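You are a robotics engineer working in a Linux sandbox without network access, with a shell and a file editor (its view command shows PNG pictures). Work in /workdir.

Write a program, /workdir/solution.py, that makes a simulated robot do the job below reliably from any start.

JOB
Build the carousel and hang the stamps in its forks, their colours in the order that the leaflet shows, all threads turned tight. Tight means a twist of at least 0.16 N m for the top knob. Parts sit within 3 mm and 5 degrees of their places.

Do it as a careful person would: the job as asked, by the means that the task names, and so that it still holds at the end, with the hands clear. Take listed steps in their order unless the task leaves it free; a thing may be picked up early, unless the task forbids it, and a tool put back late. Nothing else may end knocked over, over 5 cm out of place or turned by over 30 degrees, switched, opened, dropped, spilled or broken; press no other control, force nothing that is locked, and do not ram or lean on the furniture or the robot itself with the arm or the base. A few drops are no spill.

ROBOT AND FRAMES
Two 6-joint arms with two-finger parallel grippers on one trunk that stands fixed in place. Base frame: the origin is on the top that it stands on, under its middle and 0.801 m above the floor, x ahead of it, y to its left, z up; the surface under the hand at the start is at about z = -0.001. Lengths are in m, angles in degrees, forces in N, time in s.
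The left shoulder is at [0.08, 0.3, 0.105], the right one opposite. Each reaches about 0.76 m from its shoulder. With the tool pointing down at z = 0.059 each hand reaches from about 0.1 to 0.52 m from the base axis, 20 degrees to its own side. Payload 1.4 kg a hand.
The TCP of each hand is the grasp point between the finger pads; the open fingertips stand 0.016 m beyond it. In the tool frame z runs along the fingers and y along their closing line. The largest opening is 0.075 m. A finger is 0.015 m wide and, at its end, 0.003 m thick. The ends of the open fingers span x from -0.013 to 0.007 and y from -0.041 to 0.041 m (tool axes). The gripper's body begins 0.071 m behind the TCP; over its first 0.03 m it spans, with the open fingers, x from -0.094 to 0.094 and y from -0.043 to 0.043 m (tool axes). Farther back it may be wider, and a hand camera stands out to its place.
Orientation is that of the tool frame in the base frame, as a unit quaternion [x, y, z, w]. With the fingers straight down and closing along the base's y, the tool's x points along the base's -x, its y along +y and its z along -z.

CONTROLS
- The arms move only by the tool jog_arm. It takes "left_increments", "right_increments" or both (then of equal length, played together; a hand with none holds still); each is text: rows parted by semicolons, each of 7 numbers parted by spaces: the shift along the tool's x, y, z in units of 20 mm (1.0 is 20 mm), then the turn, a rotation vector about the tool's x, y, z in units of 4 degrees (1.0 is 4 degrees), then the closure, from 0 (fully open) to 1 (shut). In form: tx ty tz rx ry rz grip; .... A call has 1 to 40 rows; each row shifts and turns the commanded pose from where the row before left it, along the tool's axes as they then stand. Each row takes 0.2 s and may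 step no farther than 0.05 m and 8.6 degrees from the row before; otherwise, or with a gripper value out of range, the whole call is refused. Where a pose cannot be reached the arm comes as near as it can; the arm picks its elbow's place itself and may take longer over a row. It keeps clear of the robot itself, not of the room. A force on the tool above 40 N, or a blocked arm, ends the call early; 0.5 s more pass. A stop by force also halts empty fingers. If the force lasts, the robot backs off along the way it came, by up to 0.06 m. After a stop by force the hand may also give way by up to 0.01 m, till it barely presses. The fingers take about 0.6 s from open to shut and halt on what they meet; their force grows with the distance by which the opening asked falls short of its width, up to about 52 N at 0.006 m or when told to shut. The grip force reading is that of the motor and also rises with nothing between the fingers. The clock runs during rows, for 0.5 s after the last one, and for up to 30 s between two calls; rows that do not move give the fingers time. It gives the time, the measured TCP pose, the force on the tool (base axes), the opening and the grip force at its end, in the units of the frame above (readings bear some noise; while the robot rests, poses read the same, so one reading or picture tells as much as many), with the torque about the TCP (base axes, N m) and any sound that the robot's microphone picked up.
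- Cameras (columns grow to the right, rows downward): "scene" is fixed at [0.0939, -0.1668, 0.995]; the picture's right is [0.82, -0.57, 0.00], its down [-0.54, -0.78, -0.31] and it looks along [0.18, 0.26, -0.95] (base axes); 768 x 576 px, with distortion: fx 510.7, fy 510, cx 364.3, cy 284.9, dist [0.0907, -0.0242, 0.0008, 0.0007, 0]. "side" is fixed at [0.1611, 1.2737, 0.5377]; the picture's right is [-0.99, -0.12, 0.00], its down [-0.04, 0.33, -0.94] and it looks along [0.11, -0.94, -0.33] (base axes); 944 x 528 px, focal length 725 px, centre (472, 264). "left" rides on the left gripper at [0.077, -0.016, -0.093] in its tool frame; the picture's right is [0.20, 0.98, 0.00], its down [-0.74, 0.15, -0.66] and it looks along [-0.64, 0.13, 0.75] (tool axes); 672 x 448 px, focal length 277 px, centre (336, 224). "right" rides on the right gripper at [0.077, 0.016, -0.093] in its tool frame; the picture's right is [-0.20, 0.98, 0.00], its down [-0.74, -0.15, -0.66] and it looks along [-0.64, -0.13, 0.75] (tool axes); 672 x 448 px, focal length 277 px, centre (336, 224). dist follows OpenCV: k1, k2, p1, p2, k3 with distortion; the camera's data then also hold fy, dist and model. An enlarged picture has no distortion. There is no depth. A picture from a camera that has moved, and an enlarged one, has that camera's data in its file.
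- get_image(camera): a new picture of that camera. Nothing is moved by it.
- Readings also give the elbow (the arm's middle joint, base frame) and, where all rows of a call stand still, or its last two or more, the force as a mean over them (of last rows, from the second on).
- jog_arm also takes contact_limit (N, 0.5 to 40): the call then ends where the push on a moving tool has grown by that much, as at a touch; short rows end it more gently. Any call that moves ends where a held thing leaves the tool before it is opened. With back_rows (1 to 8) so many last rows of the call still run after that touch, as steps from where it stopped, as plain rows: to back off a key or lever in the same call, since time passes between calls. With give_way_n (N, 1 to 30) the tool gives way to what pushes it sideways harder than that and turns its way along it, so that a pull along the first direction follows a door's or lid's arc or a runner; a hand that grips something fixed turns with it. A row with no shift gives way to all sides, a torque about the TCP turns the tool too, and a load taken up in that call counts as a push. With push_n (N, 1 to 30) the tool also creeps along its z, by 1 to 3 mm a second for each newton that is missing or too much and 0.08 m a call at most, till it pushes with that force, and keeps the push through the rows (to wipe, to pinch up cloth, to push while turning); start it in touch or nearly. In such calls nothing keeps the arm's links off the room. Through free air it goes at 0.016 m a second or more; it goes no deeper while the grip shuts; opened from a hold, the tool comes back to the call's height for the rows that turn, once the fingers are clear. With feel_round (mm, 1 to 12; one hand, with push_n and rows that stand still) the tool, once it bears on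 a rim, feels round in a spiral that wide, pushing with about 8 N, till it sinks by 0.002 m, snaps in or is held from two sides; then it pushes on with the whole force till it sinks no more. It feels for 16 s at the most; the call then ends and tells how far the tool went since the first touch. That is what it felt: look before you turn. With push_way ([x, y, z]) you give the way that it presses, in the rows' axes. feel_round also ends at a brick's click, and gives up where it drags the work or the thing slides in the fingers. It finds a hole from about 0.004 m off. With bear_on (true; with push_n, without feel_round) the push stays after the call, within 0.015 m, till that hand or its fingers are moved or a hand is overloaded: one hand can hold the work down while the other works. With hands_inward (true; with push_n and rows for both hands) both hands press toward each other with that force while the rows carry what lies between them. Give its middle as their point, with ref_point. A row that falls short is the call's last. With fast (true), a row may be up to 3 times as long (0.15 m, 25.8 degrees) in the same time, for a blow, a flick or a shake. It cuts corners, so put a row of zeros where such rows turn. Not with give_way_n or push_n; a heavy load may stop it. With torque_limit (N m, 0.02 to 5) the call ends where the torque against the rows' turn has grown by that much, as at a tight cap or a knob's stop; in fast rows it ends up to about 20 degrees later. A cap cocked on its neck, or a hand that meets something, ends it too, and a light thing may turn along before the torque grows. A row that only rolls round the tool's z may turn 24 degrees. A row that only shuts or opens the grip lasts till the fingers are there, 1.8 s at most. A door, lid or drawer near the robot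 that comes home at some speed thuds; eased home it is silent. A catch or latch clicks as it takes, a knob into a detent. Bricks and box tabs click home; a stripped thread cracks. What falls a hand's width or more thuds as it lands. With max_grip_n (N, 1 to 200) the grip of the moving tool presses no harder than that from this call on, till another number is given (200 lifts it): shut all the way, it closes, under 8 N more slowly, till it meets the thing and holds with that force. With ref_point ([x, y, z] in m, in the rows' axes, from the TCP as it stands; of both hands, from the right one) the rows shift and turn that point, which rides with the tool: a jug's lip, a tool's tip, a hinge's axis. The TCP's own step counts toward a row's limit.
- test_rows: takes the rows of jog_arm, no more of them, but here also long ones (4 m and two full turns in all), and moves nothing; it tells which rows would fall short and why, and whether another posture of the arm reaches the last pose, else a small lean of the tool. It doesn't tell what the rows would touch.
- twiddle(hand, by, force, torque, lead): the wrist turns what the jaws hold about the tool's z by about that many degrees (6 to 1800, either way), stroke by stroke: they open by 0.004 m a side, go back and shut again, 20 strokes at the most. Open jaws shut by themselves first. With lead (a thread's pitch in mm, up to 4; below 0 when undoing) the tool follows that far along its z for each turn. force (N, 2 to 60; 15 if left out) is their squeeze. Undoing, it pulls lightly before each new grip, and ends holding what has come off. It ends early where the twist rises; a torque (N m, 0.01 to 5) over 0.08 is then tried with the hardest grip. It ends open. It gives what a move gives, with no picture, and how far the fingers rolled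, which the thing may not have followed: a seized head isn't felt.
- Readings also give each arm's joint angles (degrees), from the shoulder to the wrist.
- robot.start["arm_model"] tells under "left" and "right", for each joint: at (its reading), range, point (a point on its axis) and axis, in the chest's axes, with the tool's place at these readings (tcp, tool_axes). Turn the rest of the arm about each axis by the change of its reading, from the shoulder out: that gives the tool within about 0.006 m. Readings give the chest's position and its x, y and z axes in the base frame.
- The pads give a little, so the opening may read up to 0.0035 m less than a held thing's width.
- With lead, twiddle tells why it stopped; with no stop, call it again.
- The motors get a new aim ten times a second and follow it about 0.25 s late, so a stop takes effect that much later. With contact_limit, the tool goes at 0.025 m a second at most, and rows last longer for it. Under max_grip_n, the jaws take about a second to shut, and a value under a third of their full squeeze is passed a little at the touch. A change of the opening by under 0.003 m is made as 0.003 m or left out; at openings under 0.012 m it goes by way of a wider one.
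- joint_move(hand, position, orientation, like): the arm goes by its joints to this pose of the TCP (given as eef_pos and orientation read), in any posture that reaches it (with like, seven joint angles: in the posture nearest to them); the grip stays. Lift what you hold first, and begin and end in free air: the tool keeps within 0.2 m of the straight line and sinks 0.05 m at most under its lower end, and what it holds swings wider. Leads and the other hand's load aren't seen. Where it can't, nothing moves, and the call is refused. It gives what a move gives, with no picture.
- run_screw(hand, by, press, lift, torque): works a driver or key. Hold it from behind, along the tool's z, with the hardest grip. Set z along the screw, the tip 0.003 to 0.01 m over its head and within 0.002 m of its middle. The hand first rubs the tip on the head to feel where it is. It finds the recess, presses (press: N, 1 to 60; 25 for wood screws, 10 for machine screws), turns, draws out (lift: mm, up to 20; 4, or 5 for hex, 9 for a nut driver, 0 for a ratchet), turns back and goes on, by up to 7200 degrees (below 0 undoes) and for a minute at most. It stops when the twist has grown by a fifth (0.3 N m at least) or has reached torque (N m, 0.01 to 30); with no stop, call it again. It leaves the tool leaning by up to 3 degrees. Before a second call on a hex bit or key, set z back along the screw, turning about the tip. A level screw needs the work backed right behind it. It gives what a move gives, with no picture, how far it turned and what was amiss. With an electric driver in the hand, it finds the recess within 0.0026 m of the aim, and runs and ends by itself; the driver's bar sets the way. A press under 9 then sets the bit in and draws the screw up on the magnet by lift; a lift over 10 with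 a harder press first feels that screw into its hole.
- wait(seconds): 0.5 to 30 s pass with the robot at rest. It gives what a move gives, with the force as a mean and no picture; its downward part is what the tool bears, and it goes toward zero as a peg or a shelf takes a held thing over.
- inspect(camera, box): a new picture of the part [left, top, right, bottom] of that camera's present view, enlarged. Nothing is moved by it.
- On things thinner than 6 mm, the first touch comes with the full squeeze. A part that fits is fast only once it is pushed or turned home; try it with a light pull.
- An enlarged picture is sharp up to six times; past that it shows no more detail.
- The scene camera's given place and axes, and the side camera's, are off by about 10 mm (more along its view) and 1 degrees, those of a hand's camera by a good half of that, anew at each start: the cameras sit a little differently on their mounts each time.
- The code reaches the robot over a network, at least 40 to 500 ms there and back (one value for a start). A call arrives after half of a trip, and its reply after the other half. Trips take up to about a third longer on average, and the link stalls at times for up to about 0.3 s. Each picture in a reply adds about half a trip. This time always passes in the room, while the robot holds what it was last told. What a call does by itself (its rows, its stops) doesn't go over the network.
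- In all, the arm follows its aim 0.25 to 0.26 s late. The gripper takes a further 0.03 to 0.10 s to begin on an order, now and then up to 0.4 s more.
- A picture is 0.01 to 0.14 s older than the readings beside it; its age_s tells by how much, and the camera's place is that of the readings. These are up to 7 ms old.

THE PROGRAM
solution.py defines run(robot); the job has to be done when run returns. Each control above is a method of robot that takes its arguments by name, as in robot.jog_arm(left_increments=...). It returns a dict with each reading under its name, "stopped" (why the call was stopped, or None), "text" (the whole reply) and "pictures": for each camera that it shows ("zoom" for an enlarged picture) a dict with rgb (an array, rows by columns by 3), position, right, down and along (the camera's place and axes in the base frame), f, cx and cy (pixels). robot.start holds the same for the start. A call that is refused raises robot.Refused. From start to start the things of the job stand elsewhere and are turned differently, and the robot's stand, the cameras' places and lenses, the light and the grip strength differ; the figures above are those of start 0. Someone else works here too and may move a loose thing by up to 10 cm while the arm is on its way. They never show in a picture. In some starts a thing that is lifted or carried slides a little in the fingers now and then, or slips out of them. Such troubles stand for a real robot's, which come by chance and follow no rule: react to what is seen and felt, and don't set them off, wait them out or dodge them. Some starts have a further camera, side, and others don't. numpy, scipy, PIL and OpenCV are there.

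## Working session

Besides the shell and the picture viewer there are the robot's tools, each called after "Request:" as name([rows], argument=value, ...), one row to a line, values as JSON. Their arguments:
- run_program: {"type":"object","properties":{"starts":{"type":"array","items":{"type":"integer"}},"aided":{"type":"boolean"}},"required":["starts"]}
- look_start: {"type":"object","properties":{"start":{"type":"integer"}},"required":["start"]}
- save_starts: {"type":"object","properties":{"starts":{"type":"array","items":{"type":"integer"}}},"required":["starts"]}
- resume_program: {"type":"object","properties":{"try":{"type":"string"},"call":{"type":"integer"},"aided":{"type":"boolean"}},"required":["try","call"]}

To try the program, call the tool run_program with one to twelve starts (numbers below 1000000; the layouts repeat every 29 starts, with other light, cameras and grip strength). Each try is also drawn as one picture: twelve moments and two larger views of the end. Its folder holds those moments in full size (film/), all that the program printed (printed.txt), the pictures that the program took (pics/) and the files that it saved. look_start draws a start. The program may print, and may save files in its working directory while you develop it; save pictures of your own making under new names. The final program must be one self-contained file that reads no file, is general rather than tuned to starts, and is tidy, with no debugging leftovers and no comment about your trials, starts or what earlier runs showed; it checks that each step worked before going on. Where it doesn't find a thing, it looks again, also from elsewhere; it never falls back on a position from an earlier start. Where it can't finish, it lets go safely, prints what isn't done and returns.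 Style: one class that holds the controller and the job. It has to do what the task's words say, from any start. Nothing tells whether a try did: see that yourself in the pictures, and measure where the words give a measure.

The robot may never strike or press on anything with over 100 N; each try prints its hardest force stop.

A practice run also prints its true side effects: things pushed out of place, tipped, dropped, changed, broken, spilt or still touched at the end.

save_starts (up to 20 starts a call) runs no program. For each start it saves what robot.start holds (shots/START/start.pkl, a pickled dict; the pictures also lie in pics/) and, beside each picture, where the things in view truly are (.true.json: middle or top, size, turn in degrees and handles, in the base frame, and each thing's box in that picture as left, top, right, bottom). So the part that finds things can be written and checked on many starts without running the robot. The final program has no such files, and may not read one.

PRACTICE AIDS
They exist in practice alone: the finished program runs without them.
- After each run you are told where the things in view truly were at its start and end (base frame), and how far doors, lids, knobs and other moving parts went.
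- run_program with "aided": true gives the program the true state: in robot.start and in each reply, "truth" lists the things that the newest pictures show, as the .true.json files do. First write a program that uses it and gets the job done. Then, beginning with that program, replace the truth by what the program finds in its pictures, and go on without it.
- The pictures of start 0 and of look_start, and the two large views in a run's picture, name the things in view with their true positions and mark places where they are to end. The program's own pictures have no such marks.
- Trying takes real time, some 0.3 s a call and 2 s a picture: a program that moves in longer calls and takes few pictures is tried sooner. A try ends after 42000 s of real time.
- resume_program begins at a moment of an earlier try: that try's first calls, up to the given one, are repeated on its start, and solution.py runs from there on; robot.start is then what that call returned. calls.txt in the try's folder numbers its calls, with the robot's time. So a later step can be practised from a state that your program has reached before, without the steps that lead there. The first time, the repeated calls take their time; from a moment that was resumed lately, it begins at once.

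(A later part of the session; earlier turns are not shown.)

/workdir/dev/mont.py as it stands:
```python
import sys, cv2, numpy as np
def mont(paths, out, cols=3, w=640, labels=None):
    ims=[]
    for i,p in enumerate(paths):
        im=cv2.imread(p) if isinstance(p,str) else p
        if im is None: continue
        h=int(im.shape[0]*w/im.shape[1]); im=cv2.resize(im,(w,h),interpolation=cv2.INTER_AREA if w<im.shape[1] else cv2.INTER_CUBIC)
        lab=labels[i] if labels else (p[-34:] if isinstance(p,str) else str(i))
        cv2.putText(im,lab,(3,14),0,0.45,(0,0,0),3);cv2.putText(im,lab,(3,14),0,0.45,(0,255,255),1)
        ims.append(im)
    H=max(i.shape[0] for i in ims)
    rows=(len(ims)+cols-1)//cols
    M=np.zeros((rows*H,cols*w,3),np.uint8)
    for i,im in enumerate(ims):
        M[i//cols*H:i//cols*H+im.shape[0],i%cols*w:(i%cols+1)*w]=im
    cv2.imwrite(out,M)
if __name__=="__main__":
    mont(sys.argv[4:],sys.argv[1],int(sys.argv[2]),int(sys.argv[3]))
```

```bash
cd /workdir; cat src/22_search.py src/20_vision.py
```

```text
# ------------------------------------------------------------- finding things

def tones_of(rgb):
    return np.log(np.asarray(rgb, np.float32) + 12)


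def balanced_tones(view):
    """The view's colours, with the light's strength and cast judged from the wooden top."""
    pixels = view.rgb[::8, ::8].reshape(-1, 3)
    red, green, blue = tones_of(pixels).T
    wooden = (np.abs(red - green - 0.17) < 0.11) & (np.abs(green - blue - 0.3) < 0.13)
    gain = WOOD / np.median(pixels[wooden], 0) if wooden.sum() > 100 else 1
    return tones_of(cv2.GaussianBlur(view.rgb, (0, 0), 0.8) * gain)


def studied(view):
    view.tones = balanced_tones(view)
    return find_edges(view, view.distance)


def colour_distance(tones, paint):
    """How unlike a paint the tones are: a squared distance in units of the usual spread."""
    wanted = tones_of(PAINTS[paint])
    grey, chroma = unit(np.ones(3)), wanted - wanted.mean()
    axes = np.array([grey / 0.7, unit(chroma) / (0.08 + 0.2 * norm(chroma)),
                     np.cross(grey, unit(chroma)) / (0.06 + 0.08 * norm(chroma))], np.float32)
    return np.square((tones - wanted) @ axes.T) @ np.ones(3, np.float32)


def spots(view, paint, radius, count):
    """The clearest round patches of a paint, as strength and pixel."""
    step = max(1, int(radius * view.f / view.distance / 3))
    size = radius * view.f / view.distance / step
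    like = np.exp(-0.5 * colour_distance(view.tones[::step, ::step], paint))
    blob = cv2.GaussianBlur(like, (0, 0), 0.55 * size) - cv2.GaussianBlur(like, (0, 0), 1.3 * size)
    kernel = np.ones((2 * int(size) + 1,) * 2, np.uint8)
    rows, columns = np.nonzero((blob >= cv2.dilate(blob, kernel)) & (blob > 0.04))
    pixels = np.c_[columns, rows] * step + 0.5
    places = on_level(view, pixels, 0.03)
    near = norm(places - view.aim, axis=1) < 1.2 * view.radius
    order = np.argsort(-blob[rows, columns][near])[:count]
    return list(zip(blob[rows, columns][near][order], pixels[near][order]))


@lru_cache(maxsize=None)
def resting_poses(kind, fallen):
    """The poses in which a thing can stand, or lie, on a level top."""
    poses = []
    for axis, angle in KINDS[kind].falls if fallen else [(X, 0)]:
        pose = turn(axis, angle)
        cloud = apply(pose, shape_of(kind).cloud)
        period = 360 if angle % 180 else KINDS[kind].period or 1
        step = min(12, np.degrees(10 * MM / np.ptp(cloud[:, :2], axis=0).max()))
        poses += [shift(-cloud[:, 2].min() * UP) @ turn(UP, yaw) @ pose
                  for yaw in np.arange(0, period, step)]
    return poses


def set_down(kind, pose):
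    """The pose shifted till the thing touches the level z = 0, with its middle over the origin."""
    shape = shape_of(kind)
    return shift(-np.r_[apply(pose, shape.middle)[:2], apply(pose, shape.cloud)[:, 2].min()]) @ pose


def nearest_rest(kind, pose):
    """The pose into which a thing settles when it is set down."""
    ups = [apply(pose @ turn(UP, yaw), turn(axis, angle)[2, :3]) - pose[:3, 3]
           for axis, angle in [(X, 0)] + KINDS[kind].falls for yaw in range(0, 360, KINDS[kind].period or 2)]
    up = max(ups, key=lambda way: way[2])
    return set_down(kind, turn(np.cross(up, UP), np.degrees(np.arccos(min(up[2], 1)))) @ pose)


def grounded(view, kind, pose):
    """The pose, shifted along the line of sight if it lies below the work top or over a board."""
    lowest = apply(pose, shape_of(kind).cloud)[:, 2].min()
    sight = apply(pose, shape_of(kind).middle) - view.eye
    return shift(sight * (np.clip(lowest, 0, BOARD) - lowest) / sight[2]) @ pose


def propped(kind, match):
    """The best match near a poor one, for a thing that may rest aslant on something."""
    view, middle = match.view, shape_of(kind).middle
    tip = partial(turn, about=apply(match.pose, middle))
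    poses = [grounded(view, kind, tip(heading(way), tilt) @ tip(UP, spin) @ match.pose)
             for tilt, way, spin in product((8, 16, 24), range(0, 360, 30), (0, -6, 6))]
    match = best_match(view, kind, poses, (), [0.006] * 3 + [5] * 3, middle)
    match.view = view
    return match


def has_its_paint(view, thing, pose, screens=()):
    """Whether the picture shows the thing's colour where the pose puts it; None if that is hidden."""
    skin = shape_of(thing.kind).skin[::3]
    points = apply(pose, skin[:, 0])
    front = points = points[(skin[:, 1] @ pose[:3, :3].T * unit(view.eye - points)).sum(1) > 0.4]
    for body, margin in [((thing.kind, pose), -0.12 * MM)] + [(body, MM) for body in screens]:
        points = points[~hidden(points, view.eye, *body, margin)]
    pixels = project(view, points)
    pixels = pixels[in_frame(view, pixels)]
    if len(pixels) < 4 + 0.3 * len(front):
        return None
    if thing.kind in FORKS or (thing.paint == "steel" and not is_lying(pose)):
        return True
    tone = np.median(sample(view.tones, pixels[None])[0], 0)
    rivals = STAMP_PAINTS if "stamp" in thing.kind else [thing.paint]
    least = min(colour_distance(tone, paint) for paint in rivals)
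    return bool(colour_distance(tone, thing.paint) <= min(least, 12))


def search(views, thing, fallen, allowed):
    """The matches for a loose thing in the views, at places that the test allows."""
    kind, shape, leads, found = KINDS[thing.kind], shape_of(thing.kind), [], []
    marks = [(thing.paint, kind.radius)] + [("bore", 0.004)] * (thing.kind == "tube" and not fallen)
    for paint, radius in marks:
        seen = [(strength, view, pixel) for view in views
                for strength, pixel in spots(view, paint, radius, 15)
                if allowed(on_level(view, pixel, 0.015 if fallen else kind.spot))]
        count = (6 if fallen or kind.period else 50) * (3 if paint in GREYS else 1)
        leads += sorted(seen, key=lambda lead: -lead[0])[:count]
    for _, view, pixel in leads:
        guesses = []
        for rest in resting_poses(thing.kind, fallen):
            spot = apply(rest, kind.spot * UP)
            guess = shift(on_level(view, pixel, spot[2] + BOARD / 2) - spot) @ rest
            if in_frame(view, project(view, apply(guess, shape.cloud[::9]))).mean() > 0.97:
                guesses.append(rough_match(view, thing.kind, guess, (), 0.008 + kind.radius / 2))
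        for score, guess in sorted(guesses, key=lambda pair: -pair[0])[:2]:
            if score > 0.45:
                match = fine_match(view, thing.kind, guess, (), RESTING, shape.middle)
                match.view = view
                if allowed(apply(match.pose, kind.spot * UP)) and has_its_paint(view, thing, match.pose):
                    found.append(match)
    return found


# -------------------------------------------------------------------- leaflet

def sheet_frame(points):
    """The leaning sheet among the points: x to its right, y up it, z towards the reader."""
    points = points[(np.abs(points - (0.6, 0, 0.28)) < (0.35, 0.7, 0.17)).all(1)]
    rng, members = np.random.default_rng(0), points[:0]
    for _ in range(400 if len(points) > 30 else 0):
        a, b, c = rng.choice(points, 3, replace=False)
        normal = unit(np.cross(b - a, c - a))
        near = points[np.abs((points - a) @ normal) < 4 * MM]
        if 0.25 < abs(normal[2]) < 0.75 and len(near) > len(members):
            members = near
    if len(members) < 30:
        return None
    frame = shift(np.percentile(members, (3, 97), axis=0).mean(0))
    normal = np.linalg.svd(members - members.mean(0), full_matrices=False)[2][2]
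    normal *= np.sign(normal[2])
    right = unit(np.cross(UP, normal))
    frame[:3, :3] = np.c_[right, np.cross(normal, right), normal]
    return shift(normal * (normal @ (members.mean(0) - frame[:3, 3]))) @ frame


def flattened(view, frame, half, step):
    """The tones of a square of the sheet, row 0 lowest, with the paper's colour evened out."""
    ticks = np.arange(-half, half, step)
    grid = np.dstack([*np.meshgrid(ticks, ticks), np.zeros((len(ticks),) * 2)])
    pixels = project(view, apply(frame, grid))
    rgb, shown = sample(view.rgb, pixels).astype(float), in_frame(view, pixels)
    rgb[~shown] = paper = np.percentile(rgb[shown], 75, axis=0) if shown.any() else PAPER
    return tones_of(rgb * PAPER / paper)


def dark_drawings(view, frame):
    """The frames of the sheet's darkest drawings; the view from above is among them."""
    tones = flattened(view, frame, 0.24, 2 * MM)
    dark = np.exp(-0.25 * colour_distance(tones, "bottle green"))
    blob = cv2.GaussianBlur(dark, (0, 0), 7) - cv2.GaussianBlur(dark, (0, 0), 16)
    rows, columns = np.nonzero((blob >= cv2.dilate(blob, np.ones((25, 25)))) & (blob > 0.02))
    order = np.argsort(-blob[rows, columns])[:5]
    return [frame @ shift((2 * MM * columns[k] - 0.24, 2 * MM * rows[k] - 0.24, 0)) for k in order]


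def read_plan(view, frame):
    """Each wheel's colours, anticlockwise, if the drawing there is the view from above."""
    tones = flattened(view, frame, 0.065, 0.5 * MM)
    distances = np.array([colour_distance(tones, paint) for paint in STAMP_PAINTS])
    bright = [paint not in ("black", "white") for paint in STAMP_PAINTS]
    heads = np.max([cv2.GaussianBlur(np.exp(-0.3 * one), (0, 0), 5) for one in distances[bright]], 0)
    middle, reach, best = len(heads) // 2, 26, (0, None)
    for scale in np.arange(0.3, 0.56, 0.01) / (0.5 * MM):
        rings, sums = [], []
        for name, count in FORKS.items():
            angles = np.radians(np.arange(0, 360, 2).reshape(count, -1).T)
            ring = np.round(scale * FORK_RADIUS[name] * np.dstack([np.sin(angles), np.cos(angles)]))
            rings.append(ring.astype(int) + middle - reach)
            sums.append(np.array([sum(heads[r:r + 2 * reach, c:c + 2 * reach] for r, c in places)
                                  for places in rings[-1]]))
        total = sum(part.max(0) for part in sums)
        at = np.unravel_index(total.argmax(), total.shape)
        if total[at] > best[0]:
            best = total[at], np.vstack([ring[part[:, at[0], at[1]].argmax()] + at
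                                         for ring, part in zip(rings, sums)])
    if best[1] is None:
        return None
    costs = np.array([np.median(distances[:, r - 4:r + 5, c - 4:c + 5], (1, 2)) for r, c in best[1]])
    places, paints = linear_sum_assignment(costs)
    if costs[places, paints].max() > 9:
        return None
    names = iter(np.array(list(STAMP_PAINTS))[paints].tolist())
    return {name: [next(names) for _ in range(count)] for name, count in FORKS.items()}


# ------------------------------------------------------------------ obstacles

def planes_of(corners, pose):
    return np.unique(ConvexHull(apply(pose, corners * MM)).equations.round(6), axis=0)


def robot_fixtures(pose):
    """The arms' bases and the camera's mast."""
    mast = np.vstack([lathe((30, 0), sides=8), lathe((30, 700), sides=8) - 300 * X])
    bases = [block((-41, 41), (-105, 105), (-105, -52)) + arm_base(hand) / MM for hand in SIDE]
    return [planes_of(part, pose) for part in bases + [mast, lathe((55, 0), (50, 70), sides=12)]]


def desk_fixtures(drawing):
    """The leaflet on its riser, the machines beside it and the shelf, from the drawing's frame."""
    edge = apply(drawing, (0.125 - drawing[2, 3]) / drawing[2, 1] * Y)
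    pose = shift(edge * (1, 1, 0)) @ turn(UP, bearing(-drawing[:3, 2]))
    sheet = np.array([(x, y, z) for x, z in ((0, 125), (175, 430), (250, 125)) for y in (-120, 310)])
    riser = [block((-29, 250), (-154, 350), (125, 141)), block((-29, 250), (-154, -135), (0, 141)),
             block((-29, 250), (332, 350), (0, 141))]
    machines = [block((5, 400), (-900, -154), (0, 110)), block((-10, 400), (350, 900), (0, 45))]
    shelf = [block((160, 400), (-900, 900), (0, 500)), block((-30, 400), (-900, 900), (500, 800))]
    return [planes_of(part, pose) for part in [sheet] + riser + machines + shelf]


def distance_to(fixtures, points):
    return np.min([(points @ planes[:, :3].T + planes[:, 3]).max(-1) for planes in fixtures], 0)


def row_of_balls(start, end, radius, count):
    return np.c_[np.linspace(start, end, count), np.full(count, radius)]


@lru_cache(maxsize=64)
def gripper_balls(hand, opening):
    """Balls, as rows of centre and radius, that cover the gripper and its camera."""
    rows = [row_of_balls((0.087, -0.018 * SIDE[hand], -0.104), 0 * X, 0.019, 1),
            row_of_balls((0, 0, -0.125), (0.075, -0.016 * SIDE[hand], -0.108), 0.009, 6),
            row_of_balls((-0.044, 0, -0.105), (-0.044, 0, -0.185), 0.032, 4)]
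    for y in (-0.034, -0.012, 0.012, 0.034):
        rows.append(row_of_balls((-0.08, y, -0.077), (-0.006, y, -0.077), 0.018, 5))
    for side in (1, -1):
        cloud = shape_of(side).cloud + side * opening / 2 * Y
        near = cloud[:, 2] > -0.02
        points = np.vstack([thinned(cloud[near], 6 * MM), thinned(cloud[~near], 15 * MM),
                            cloud[ConvexHull(cloud).vertices]])
        rows.append(np.c_[points, np.full(len(points), -FINGER_LEEWAY)])
    return np.vstack(rows)


def moved_balls(pose, balls):
    return np.c_[apply(pose, balls[:, :3]), balls[:, 3]]


def link_balls(frames):
    """Balls that cover an arm: those of its base and upper arm, and those of the rest."""
    places = frames[:, :3, 3]
    near = [row_of_balls(places[0] - 0.07 * UP, places[1], 0.05, 3),
            row_of_balls(places[1], places[2], 0.042, 8)]
    bend = apply(frames[2], -0.06 * X)
    far = [row_of_balls(bend, places[3], 0.04, 8), row_of_balls(places[3], places[4], 0.038, 3),
           moved_balls(frames[4], row_of_balls(-0.04 * X, -0.072 * X, 0.036, 2))]
    return np.vstack(near), np.vstack(far)


# ------------------------------------------------------------------- pictures

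def picture_pose(picture):
    pose = shift(picture["position"])
    axes = np.column_stack([picture["right"], picture["down"], picture["along"]])
    pose[:3, :3] = Rotation.from_matrix(axes).as_matrix()
    return pose


def view_of(picture, pose):
    """A picture together with the camera's pose that is believed to be true."""
    return Record(rgb=picture["rgb"], f=picture["f"], pose=pose, eye=pose[:3, 3],
                  centre=np.array([picture["cx"], picture["cy"]]),
                  size=np.array(picture["rgb"].shape[1::-1]))


def project(view, points):
    local = (points - view.eye) @ view.pose[:3, :3]
    return view.centre + view.f * local[..., :2] / np.maximum(local[..., 2:], 1e-4)


def rays_of(view, pixels):
    flat = (np.asarray(pixels) - view.centre) / view.f
    return unit(np.concatenate([flat, np.ones_like(flat[..., :1])], -1)) @ view.pose[:3, :3].T


def on_level(view, pixels, height):
    """Where the pixels' rays meet a level plane."""
    rays = rays_of(view, pixels)
    return view.eye + rays * (height - view.eye[2]) / np.minimum(rays[..., 2:], -1e-3)


def in_frame(view, pixels, border=3):
    return ((pixels > border) & (pixels < view.size - border)).all(-1)


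def sample(image, pixels):
    """The image's values at a grid of pixel places."""
    return cv2.remap(image, (pixels - 0.5).astype(np.float32), None, cv2.INTER_LINEAR)


def edge_contrast(tensor, angle):
    """The contrast of edges whose normal lies within some 20 degrees of the angle (radians)."""
    along = tensor[0] * np.float32(np.cos(2 * angle)) + tensor[1] * np.float32(np.sin(2 * angle))
    return np.sqrt(np.maximum(along - 0.7 * tensor[2], 0) / 0.3)


def edge_weight(contrast):
    return contrast ** 2 / (contrast ** 2 + FAINT_EDGE ** 2)


def find_edges(view, distance):
    """Add to the view its colour gradients, and coarse maps of the edges of each direction."""
    logs = cv2.GaussianBlur(np.log(view.rgb.astype(np.float32) + 25), (0, 0), 0.9)
    gx, gy = (cv2.Scharr(logs, -1, *order, scale=1 / 32) for order in ((1, 0), (0, 1)))
    tensor = [term @ np.ones(3, np.float32)
              for term in (gx * gx - gy * gy, 2 * gx * gy, gx * gx + gy * gy)]
    cell = int(np.clip(round(0.6 * MM * view.f / distance), 2, 6))
    kernel = np.ones((2 * cell - 1,) * 2, np.uint8)
    maps = [cv2.dilate(edge_contrast(tensor, angle), kernel)[::cell, ::cell]
            for angle in np.arange(DIRECTIONS) * np.pi / DIRECTIONS]
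    view.coarse = np.array([np.pad(cv2.GaussianBlur(edge_weight(part), (0, 0), 1), 1)
                            for part in maps])
    view.tensor, view.cell = np.dstack(tensor), cell
    return view


def outline(view, kind, pose, screens=(), count=240, above=-1):
    """Evenly spaced points of a body's visible edges, with their pixels and normals there."""
    if kind == "tube" and is_lying(pose):
        kind = "sheen"
    shape, eye = shape_of(kind), apply(inv(pose), view.eye)
    sight = eye - shape.edges[:, 0]
    facing = np.einsum("nij,nj->ni", shape.edges[:, 2:], sight) > 0
    drawn = (facing[:, 0] != facing[:, 1]) | (facing[:, 0] & shape.sharp)
    edges = shape.edges[drawn & (shape.edges[:, 0, 2] > above)]
    points = apply(pose, edges[:, 0])
    pixels = project(view, points)
    runs = project(view, apply(pose, edges[:, 0] + edges[:, 1])) - pixels
    seen = np.flatnonzero(in_frame(view, pixels))
    if len(seen):
        seen = seen[spread_over(norm(runs[seen], axis=1), count)]
    for body, margin in [((kind, pose), -0.12 * MM)] + [(body, 0.8 * MM) for body in screens]:
        seen = seen[~hidden(points[seen], view.eye, *body, margin)]
    return points[seen], pixels[seen], unit(runs[seen, ::-1] * (1, -1))


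def best_shift(view, pixels, normals, parallax, reach):
    """The shift, of reach pixels at most, that lays an outline best on the edges, and its score."""
    steps = np.arange(-int(reach / view.cell), int(reach / view.cell) + 1)
    way = np.round(np.arctan2(normals[:, 1], normals[:, 0]) * DIRECTIONS / np.pi).astype(int)
    cells = np.round((pixels.T[..., None] - 0.5) / view.cell + np.outer(parallax, steps)).astype(int) + 1
    rows = np.clip(cells[1], 0, view.coarse.shape[1] - 1)
    columns = np.clip(cells[0], 0, view.coarse.shape[2] - 1)
    scores = view.coarse[way[:, None, None] % DIRECTIONS, rows[:, :, None], columns[:, None]].mean(0)
    scores *= 1 - 0.1 * (steps[:, None] ** 2 + steps ** 2) / (steps[-1] + 1) ** 2
    row, column = np.unravel_index(scores.argmax(), scores.shape)
    return view.cell * steps[[column, row]], scores.max()


def nearest_edges(view, pixels, normals, tolerance):
    """How far along each normal the likeliest edge lies, and how clear it is."""
    steps = np.arange(-int(2.5 * tolerance) - 2, int(2.5 * tolerance) + 3)
    tensor = sample(view.tensor, pixels[:, None] + normals[:, None] * steps[:, None])
    contrast = edge_contrast(np.moveaxis(tensor, 2, 0), np.arctan2(normals[:, 1:], normals[:, :1]))
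    before, here, after = contrast[:, :-2], contrast[:, 1:-1], contrast[:, 2:]
    peaks = here * ((here > before) & (here >= after))
    merit = edge_weight(peaks) * peaks ** 0.3 * np.exp(-0.5 * (steps[1:-1] / tolerance) ** 2)
    best = np.arange(len(pixels)), merit.argmax(1)
    fraction = (after - before)[best] / (2 * (2 * here - before - after)[best] + 1e-9)
    return steps[1:-1][best[1]] + np.clip(fraction, -0.5, 0.5), edge_weight(peaks[best])


def rough_match(view, kind, pose, screens, reach, above=-1):
    """The pose shifted across the line of sight onto the picture's edges, after its score."""
    points, pixels, normals = outline(view, kind, pose, screens, 130, above)
    if len(points) < 12:
        return 0, pose
    depths = (points - view.eye) @ view.pose[:3, 2]
    metres = depths.mean() / view.f
    moved, score = best_shift(view, pixels, normals, depths.mean() / depths, reach / metres)
    return score, shift(view.pose[:3, :2] @ moved * metres) @ pose


def fine_match(view, kind, pose, screens, doubt, pivot, above=-1):
    """Fit a body's pose to the edges.

    The pose may change by about the six values of doubt, turning about the body's point pivot.
    The result holds the pose, the share of the outline that was found, and the weight (inverse
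    covariance) of what the picture tells about the pose at the pivot.
    """
    first = frame = pose @ shift(pivot)
    prior = np.diag(1 / np.square(doubt))
    for width in (1.5, 1.2, 0.8, 0.6, 0.4, 0.3, 0.3):
        points, pixels, normals = outline(view, kind, pose, screens, 300, above)
        if len(points) < 25:
            return Record(pose=pose, score=0, weight=np.zeros((6, 6)))
        local = (points - view.eye) @ view.pose[:3, :3]
        scale = view.f / local[:, 2].mean()
        tolerance = max(width * MM * scale, 3 * width)
        gaps, clear = nearest_edges(view, pixels, normals, tolerance)
        pull = np.c_[normals, -(normals * local[:, :2]).sum(1) / local[:, 2]]
        pull = (pull * view.f / local[:, 2:]) @ view.pose[:3, :3].T
        slopes = np.c_[pull, np.radians(np.cross(points - frame[:3, 3], pull))]
        trust = clear / (1 + (gaps / tolerance) ** 2) ** 2
        weight = slopes.T @ (slopes * trust[:, None]) * 60 / len(points) / tolerance ** 2
        wish = slopes.T @ (trust * gaps) * 60 / len(points) / tolerance ** 2
        frame = nudge(frame, np.linalg.solve(weight + prior, wish + prior @ offset(frame, first)))
        pose = frame @ shift(-pivot)
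    score = np.mean(clear * np.exp(-0.5 * (gaps / tolerance) ** 2))
    girth = np.sqrt(np.mean(((pixels - pixels.mean(0)) * normals).sum(1) ** 2)) / scale
    deeper = np.r_[(points.mean(0) - view.eye) * EDGE_DOUBT / max(girth, MM), 0, 0, 0]
    weight = weight - np.outer(weight @ deeper, weight @ deeper) / (1 + deeper @ weight @ deeper)
    return Record(pose=pose, score=score, weight=weight)


def best_first(matches):
    return sorted(matches, key=lambda match: -match.score)


def shaken(view, kind, match, screens, doubt, pivot):
    """The best of a match and of those fitted anew from small shifts in its unsure directions."""
    rng = np.random.default_rng(0)
    for _ in range(12):
        step = rng.multivariate_normal(np.zeros(6), inv(match.weight / 40 + np.diag(1 / np.square(doubt))))
        guess = nudge(match.pose @ shift(pivot), step) @ shift(-pivot)
        match = best_first([match, fine_match(view, kind, guess, screens, doubt, pivot)])[0]
    return match


def best_match(view, kind, poses, screens, doubt, pivot):
    """The best match that is reached from the first of the poses or from near one of them."""
    def merit(match):
        return match.score - (norm(apply(match.pose, pivot) - apply(poses[0], pivot)) / 0.06) ** 2

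    guesses = [rough_match(view, kind, pose, screens, 0.011) for pose in poses]
    starts = poses[:1] + [guess for _, guess in sorted(guesses, key=lambda pair: -pair[0])[:4]]
    match = max((fine_match(view, kind, start, screens, doubt, pivot) for start in starts), key=merit)
    return shaken(view, kind, match, screens, doubt, pivot) if kind in FORKS else match
```

```bash
cd /workdir; cat dev/harness.py; cat dev/off.py; head -c 5000 runs/034_start68/log.txt
```

```text
# ===================================================================== dev harness
import os, sys, time, pickle, traceback
np.set_printoptions(suppress=True, precision=2, linewidth=200)
U6 = np.array([1000, 1000, 1000, 1, 1, 1])
class Tap:
    def __init__(s, robot):
        s.r = robot; s.start = robot.start; s.Refused = robot.Refused; s.n = 0; s.np = 0; s.truth = robot.start.get('truth'); s.t = 0
        s.f = open('replies.txt', 'w', buffering=1)
    def __getattr__(s, name):
        def call(**k):
            r = getattr(s.r, name)(**k); s.n += 1
            if r.get('truth'): s.truth = r['truth']
            if name in ('inspect', 'get_image'): s.np += 1
            elif name == 'test_rows': print(s.n, name, r['text'], file=s.f)
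            else:
                s.t = r.get('time_s', s.t)
                print(s.n, name, {a: (b.count(';') + 1 if 'incr' in a else b) for a, b in k.items()}, r['text'].replace('\n', ' | '), file=s.f)
                if 'out of reach' in r['text']: log('STOPPED short', r['text'].split('as the arm can')[1].split('\n')[0][:110])
                if r.get('stopped'): log('STOPPED', r['stopped'][:110])
                for key in r:
                    if 'sound' in key or 'heard' in key: log('SOUND', key, r[key])
            return r
        return call
TAP = None; MARKS = True; STOP = None
def log(*a): print('[%d t%.0f c%.0f]' % (TAP.n, TAP.t, time.process_time()), *a)
def overlay(view, items, name):
    im = (255 * (view.rgb[..., ::-1] / 255.) ** 0.75).astype('u1').copy()
    for (kind, pose, screens), col in zip(items, [(255, 0, 255), (0, 255, 0), (255, 255, 0)] * 9):
        for u in outline(view, kind, pose, screens, 260)[1]: cv2.circle(im, tuple(int(x) for x in np.round((u - 0.5) * 16)), 13, col, -1, cv2.LINE_AA, 4)
    os.makedirs('ov', exist_ok=True)
    cv2.imwrite('ov/%04d_%s_%s.jpg' % (getattr(view, 'n', TAP.n), view.camera, name.replace(' ', '_')), im[::-1, ::-1] if view.camera in SIDE else im)
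class Dev(CarouselBuilder):
    def snap(s, *a):
        v = super().snap(*a); v.n = TAP.n
        os.makedirs('views', exist_ok=True)
        pickle.dump({**vars(v), 'rgb': cv2.imencode('.jpg', v.rgb, [1, 96])[1]}, open('views/%04d.pkl' % v.n, 'wb'))
        return v
    def play(s, hand, postures, *a, **k):
        before = s.arms[hand].aim.copy(); ok = super().play(hand, postures, *a, **k)
        print(TAP.n, SIDE[hand], int(ok), *np.round(np.r_[s.arms[hand].aim, s.joints(hand), postures[-1], postures[-2] if len(postures) > 1 else before], 3), file=open('joints.txt', 'a'))
        return ok
    def find(s, thing, views):
        ok = super().find(thing, views)
        log('find', thing.name, ok, ok and (apply(thing.pose, shape_of(thing.kind).middle) * 1000, round(lean(thing.pose))))
        return ok
    def match(s, view, thing):
        m = super().match(view, thing); s.shown.setdefault(view.n, (view, []))[1].append((thing.kind, m.pose, s.screens(view, thing)))
        print(TAP.n, view.camera, thing.name, '%.2f' % m.score, (m.step * U6).round(1), file=open('match.txt', 'a')); s.sc.append(round(float(m.score), 2)); return m
    def shows(s, view, thing):
        s.shown = {}; s.sc = []; r = super().shows(view, thing); log(' shows', thing.name, r, s.sc); s.shown = {}; return r
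    def measure(s, cameras, thing, *a, **k):
        s.shown = {}; s.sc = []; r = super().measure(cameras, thing, *a, **k)
        for view, items in s.shown.values(): overlay(view, items, thing.name if thing else 'carousel')
        s.shown = {}; return r
    def sight_rod(s, *a):
        try: r = super().sight_rod(*a)
        except RuntimeError: log(' rod unseen', s.sc); raise
        log(' rod', (r[:3, 3] * 1000).round(1), 'lean %.1f' % lean(r), s.sc); return r
    def confirm_on_rod(s, *a):
        s.shown = {}; s.sc = []
        try: super().confirm_on_rod(*a)
        finally:
            for view, items in s.shown.values(): overlay(view, items, a[1].name)
            log(' onrod', s.sc); s.shown = {}
    def let_down(s, hand, thing, low, stride):
        s.lags = []; r = super().let_down(hand, thing, low, stride); log(' down', round(low * 1000), r, s.lags); return r
    def glide(s, hand, goal, *a):
        r = super().glide(hand, goal, *a); vars(s).setdefault('lags', []).append(round(float((s.tool(hand) - goal)[2, 3]) * 1000, 1)); return r
    def find_turn(s, view, wheel):
        a = bearing(wheel.pose[:3, 0]); super().find_turn(view, wheel); log(' turn', wheel.name, round(wrap(bearing(wheel.pose[:3, 0]) - a)))
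    def sight_fork(s, hand, stamp, goal):
        try: r = super().sight_fork(hand, stamp, goal)
        except RuntimeError: log(' fork unseen', s.sc); raise
        R = turn(UP, -goal.fork)[:3, :3]; log(' fork', (R @ r[:3] * 1000).round(1), (R @ r[3:]).round(1), s.sc); return r
    def thread_left(s, hand):
        a = s.foot.pose[:3, 3].copy(); r = super().thread_left(hand); s.tl = ('left %.1f' % (r * 1000), s.sc, ((s.foot.pose[:3, 3] - a) * 1000).round(1)); return r
    def stroke(s, hand, tilt, facings, *a):
        r = super().stroke(hand, tilt, facings, *a); log(' stroke', hand, tilt, round(facings[0] - facings[-1]), r, *s.tl); return r
    def act(s):
        if MARKS and s.order: s.mark('%04d' % (TAP.n + 1))
        if STOP and STOP(s): return False
        return super().act()
    def steer(s, hand, goal, *a, **k):
        n = TAP.n; r = super().steer(hand, goal, *a, **k); print(TAP.n, 'steer', TAP.n - n, (offset(s.tool(hand), goal) * U6).round(1), file=open('match.txt', 'a')); return r
    def see(s, hand, thing):
        a = s.pose_of(thing) @ shift(shape_of(thing.kind).middle); r = super().see(hand, thing); log(' see', thing.name, s.sc, (offset(a, s.pose_of(thing) @ shift(shape_of(thing.kind).middle)) * U6).round(1)); return r
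    def pick(s, p, *a):
        a_, b = p.tool, p.goal.pose @ inv(p.grasp)
        log('PICK', p.thing.name, p.hand, 'cost %.1f' % p.cost, 'grip %.0f/%.0f' % (p.grip.height * 1000, p.grip.spread * 1000), 'pick %.0f/%.0f place %.0f/%.0f' % (wrap(bearing(a_[:3, 1]) - 90), 180 - lean(a_), wrap(bearing(b[:3, 1]) - 90), 180 - lean(b)), (p.tool[:3, 3] * 1000).round(), (p.goal.pose[:3, 3] * 1000).round(), p.goal.spin)
        return super().pick(p, *a)
    def put_down(s, thing, goal):
        log('PUT DOWN', thing.name, (goal.pose[:3, 3] * 1000).round(), round(lean(goal.pose))); return super().put_down(thing, goal)
    def mark(s, name):
        s.reply = s.robot.wait(seconds=0.5); print(TAP.n, name, file=open('marks.txt', 'a'))
        pickle.dump(({k: v for k, v in vars(s).items() if k != 'robot'}, s.robot.start, TAP.n), open('mark_%s.pkl' % name, 'wb'))
def begin(robot, resume=None):
    global TAP
    sys.stdout = open('log.txt', 'w', buffering=1); cv2.setNumThreads(1)
    TAP = Tap(robot)
    if resume:
        state, TAP.start, TAP.n = pickle.load(open('/workdir/runs/' + resume, 'rb'))
    b = Dev(TAP)
    b.shown = {}
    if resume:
        if 'plan' in state: state['order'] = state.pop('plan')
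        vars(b).update(state); vars(b).setdefault('unseen', [])
        for a in b.arms.values(): a.aim = a.aim - vars(a).pop('lag', 0)
        if not hasattr(b.foot, 'holder'):
            for t in b.things: t.holder = None
            b.floor, b.caution = PEGS, 0; b.foot.pose = shift(apply(b.foot.pose, 0.05 * UP) - 0.05 * UP)
        for t in b.things:
            for k, v in dict(grip=GRIPS.get(t.kind), fork=None, doubtful=False, rounds=0, moves=0, misses=[]).items(): vars(t).setdefault(k, v)
        for h, a in b.arms.items(): vars(a).setdefault('way_out', []); vars(a).setdefault('setbacks', []); vars(a).setdefault('errand', parked(h))
        if 'unchecked' not in state: b.unchecked = b.loose()
    return b
import sys,pickle,time,glob,os
os.environ['OPENBLAS_NUM_THREADS']='1'
sys.path.insert(0,'/workdir/dev')
for _f in sorted(glob.glob('/workdir/src/*.py')): pass
exec(compile(''.join(open(_f).read() for _f in sorted(glob.glob('/workdir/src/*.py'))),'src','exec'))
from mont import mont
np.set_printoptions(suppress=True,precision=2,linewidth=170)
def draw(view,kind,pose,screens=(),im=None,col=(0,255,0),above=-1,count=400):
    if im is None: im=(255*(view.rgb[...,::-1]/255.)**0.75).astype('u1').copy()
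    p,px,n=outline(view,kind,pose,screens,count,above)
    for u in px: cv2.circle(im,tuple(np.round((u-0.5)*16).astype(int)),10,col,-1,cv2.LINE_AA,4)
    return im
def crop(im,px,pad=20,asp=1.0):
    lo=px.min(0)-pad;hi=px.max(0)+pad;c=(lo+hi)/2;h=max((hi-lo)[1],(hi-lo)[0]/asp)
    return cv2.getRectSubPix(im,(int(h*asp),int(h)),(float(c[0]),float(c[1])))
def readpose(r,h):
    T=shift(r[h+'_eef_pos']);T[:3,:3]=Rotation.from_quat(r[h+'_orientation']).as_matrix(); return T
def kind_of_truth(t):
    return {'carousel foot':'foot','spacer tube':'tube','top knob':'knob','large wheel':'large wheel','small wheel':'small wheel'}.get(t['name']) or (('large stamp' if sorted(t['size'])[1]>0.034 else 'small stamp') if t['name']=='office stamp' else None)
def truth_pose(t): return shift([*t['centre'][:2],t['foot_top_z'][0]])@turn(UP,t['yaw'])
def lv(run,n):
    d=pickle.load(open(f'/workdir/runs/{run}/views/{n:04d}.pkl','rb')); d['rgb']=cv2.imdecode(d['rgb'],1); return studied(Record(**d))
U6=np.array([1000,1000,1000,1,1,1])
class _R:
    class Refused(Exception): pass
def load_mark(run,n,cls=None):
    state,start,_=pickle.load(open(f'/workdir/runs/{run}/mark_{n:04d}.pkl','rb'))
    b=object.__new__(cls or CarouselBuilder); b.robot=_R(); b.robot.start=start; vars(b).update(state)
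    for t in b.things: vars(t).setdefault('moves',0); vars(t).setdefault('grip',GRIPS.get(t.kind))
    b.fixtures=refix(b.fixtures)
    for h,a in b.arms.items(): vars(a).setdefault('setbacks',[]); vars(a).setdefault('errand',parked(h))
    b.notes=[]; b.dist=0; return b
import re
def at(run,mark,n):
    b=load_mark(run,mark); 
    for l in open(f'runs/{run}/replies.txt'):
        if int(l.split()[0])>n: break
        if 'left_eef_pos' in l: last=l
    for h in SIDE:
        for k in ('_eef_pos','_orientation','_width'): b.reply[h+k]=eval(re.search(h+k+r': (\[.*?\]|[\d.]+)',last)[1])
    return b

from scipy.spatial import HalfspaceIntersection
from scipy.optimize import linprog
def corners(pl):
    r=linprog([0,0,0,-1],A_ub=np.c_[pl[:,:3],np.ones(len(pl))],b_ub=-pl[:,3],bounds=[(None,None)]*4); return HalfspaceIntersection(pl,r.x[:3]).intersections
def refix(fx):
    if len(fx)!=10: return fx
    pl=fx[5]; c=corners(pl); ax=-pl[pl[:,0].argmin(),:3]; ay=np.cross(UP,ax); o=c[(c@(ax+ay+UP)).argmin()]+0.02*ax+0.125*ay
    D=shift(o+0.125*UP); D[:3,:3]=np.c_[-ay,UP,-ax]; return robot_fixtures(np.eye(4))+desk_fixtures(D)
def atn(run,n): return at(run,max(int(l.split()[0]) for l in open(f'/workdir/runs/{run}/marks.txt') if int(l.split()[0])<=n),n)
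[17 t12 c1] find foot True (array([317.65, 162.3 , 103.92]), 0)
[134 t139 c20] find red stamp True (array([343.04, 369.44,  35.92]), 1)
[135 t139 c20] find orange stamp True (array([324.53, 532.8 ,  35.26]), 1)
[136 t139 c20] find yellow stamp True (array([365.51, 512.56,  34.12]), 1)
[137 t139 c21] find green stamp True (array([412.25, 370.29,  35.62]), 0)
[138 t139 c21] find blue stamp True (array([298.21, 395.54,  36.37]), 0)
[139 t139 c22] find black stamp True (array([332.79, 297.83,  34.17]), 1)
[140 t139 c22] find white stamp True (array([402.92, 486.86,  40.3 ]), 0)
[141 t139 c22] find purple stamp True (array([291.11, 481.93,  36.28]), 0)
[142 t139 c23] find teal stamp True (array([264.68, 308.37,  36.2 ]), 0)
[143 t139 c23] find pink stamp True (array([398.42, 436.94,  37.59]), 0)
[143 t139 c23] find large wheel False False
[144 t139 c24] find small wheel True (array([ 320.45, -217.69,   15.  ]), 0)
[145 t139 c24] find tube True (array([158.35,  24.66,  34.16]), 0)
[148 t139 c27] find tube True (array([ 105.75, -589.27,   14.75]), 90)
[149 t139 c28] find knob True (array([ 182.52, -112.41,   16.52]), 0)
[164 t179 c29] find large wheel True (array([319.49, -58.6 ,  13.07]), 0)
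[212 t192 c30] PICK tube right cost 14.1 grip 57/16 pick -95/40 place -130/50 [ 108. -561.   21.] [ 300. -420.    8.] 0
[216 t208 c30]  see tube [0.32] [0. 0. 0. 0. 0. 0.]
Looking again: the tube is not where it was.
[231 t214 c31] find red stamp True (array([342.92, 369.45,  36.29]), 1)
[232 t214 c32] find orange stamp True (array([324.48, 532.78,  35.41]), 1)
[233 t214 c32] find yellow stamp True (array([365.51, 512.55,  34.12]), 1)
[234 t214 c32] find green stamp True (array([412.19, 370.31,  35.78]), 0)
[235 t214 c32] find blue stamp True (array([298.23, 395.54,  36.29]), 0)
[236 t214 c33] find black stamp True (array([332.81, 297.82,  34.16]), 1)
[237 t214 c33] find white stamp True (array([402.97, 486.86,  40.18]), 0)
[238 t214 c34] find purple stamp True (array([291.07, 481.92,  36.41]), 0)
[239 t214 c34] find teal stamp True (array([264.72, 308.34,  36.02]), 0)
[240 t214 c34] find pink stamp True (array([398.36, 436.93,  37.74]), 0)
[240 t214 c35] find large wheel False False
[241 t214 c35] find small wheel True (array([ 319.8 , -216.36,   17.11]), 0)
[242 t214 c35] find tube True (array([158.36,  24.65,  34.16]), 0)
[243 t214 c37] find tube True (array([ 105.74, -589.01,   14.91]), 90)
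[244 t214 c37] find knob True (array([ 182.53, -112.41,   16.52]), 0)
[291 t231 c39] PICK tube right cost 16.6 grip 57/16 pick -95/32 place -130/58 [ 108. -562.   22.] [ 300. -420.    8.] 0
[295 t248 c39]  see tube [0.33] [0. 0. 0. 0. 0. 0.]
Looking again: the tube is not where it was.
[310 t253 c40] find red stamp True (array([342.98, 369.45,  36.12]), 1)
[311 t253 c40] find orange stamp True (array([324.51, 532.79,  35.27]), 1)
[312 t253 c40] find yellow stamp True (array([365.51, 512.55,  34.12]), 1)
[313 t253 c41] find green stamp True (array([412.27, 370.3 ,  35.58]), 0)
[314 t253 c41] find blue stamp True (array([298.27, 395.54,  36.14]), 0)
[315 t253 c41] find black stamp True (array([332.81, 297.82,  34.16]), 1)
[316 t253 c42] find white stamp True (array([402.94, 486.86,  40.26]), 0)
[317 t253 c42] find purple stamp True (array([291.12, 481.93,  36.23]), 0)
[318 t253 c42] find teal stamp True (array([264.72, 308.33,  36.  ]), 0)
[319 t253 c43] find pink stamp True (array([398.31, 436.92,  37.83]), 0)
[319 t253 c43] find large wheel False False
[320 t253 c44] find small wheel True (array([ 320.45, -217.7 ,   14.99]), 0)
[321 t253 c44] find tube True (array([158.3 ,  24.74,  34.23]), 0)
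[325 t253 c48] find tube True (array([ 275.86, -595.39,   19.99]), 104)
[326 t253 c48] find knob True (array([ 182.53, -112.41,   16.52]), 0)
[367 t273 c51] PICK tube right cost 34.5 grip 57/16 pick -136/0 place 4/76 [ 272. -617.   34.] [ 300. -420.    8.] 0
[370 t288 c51]  see tube [0.65] [-1.  -6.2  5.8  1.7  2.5  8.3]
[373 t292 c51]  see tube [0.63] [ 7.4  0.1 -5.7  1.8  0.4  0.6]
Looking again: the hand met something on its way to the tube.
[397 t307 c52] find red stamp True (array([343.02, 369.45,  35.96]), 1)
[398 t307 c53] find orange stamp True (array([324.46, 532.77,  35.47]), 1)
[399 t307 c53] find yellow stamp True (array([365.51, 512.55,  34.12]), 1)
[400 t307 c53] find green stamp True (array([412.23, 370.3 ,  35.67]), 0)
[401 t307 c54] find blue stamp True (array([298.24, 395.54,  36.27]), 0)
[402 t307 c54] find black stamp True (array([332.8 , 297.82,  34.15]), 1)
[403 t307 c55] find white stamp True (array([402.93, 486.87,  40.27]), 0)
[404 t307 c55] find purple stamp True (array([291.07, 481.91,  36.41]), 0)
[405 t307 c55] find teal stamp True (array([264.75, 308.33,  35.89]), 0)
[406 t307 c56] find pink stamp True (array([398.21, 436.94,  38.13]), 0)
[406 t307 c56] find large wheel False False
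[407 t307 c57] find small wheel True (array([ 320.44, -217.69,   15.01]), 0)
[408 t307 c57] find tube True (array([158.3 ,  24.82,  34.54
```

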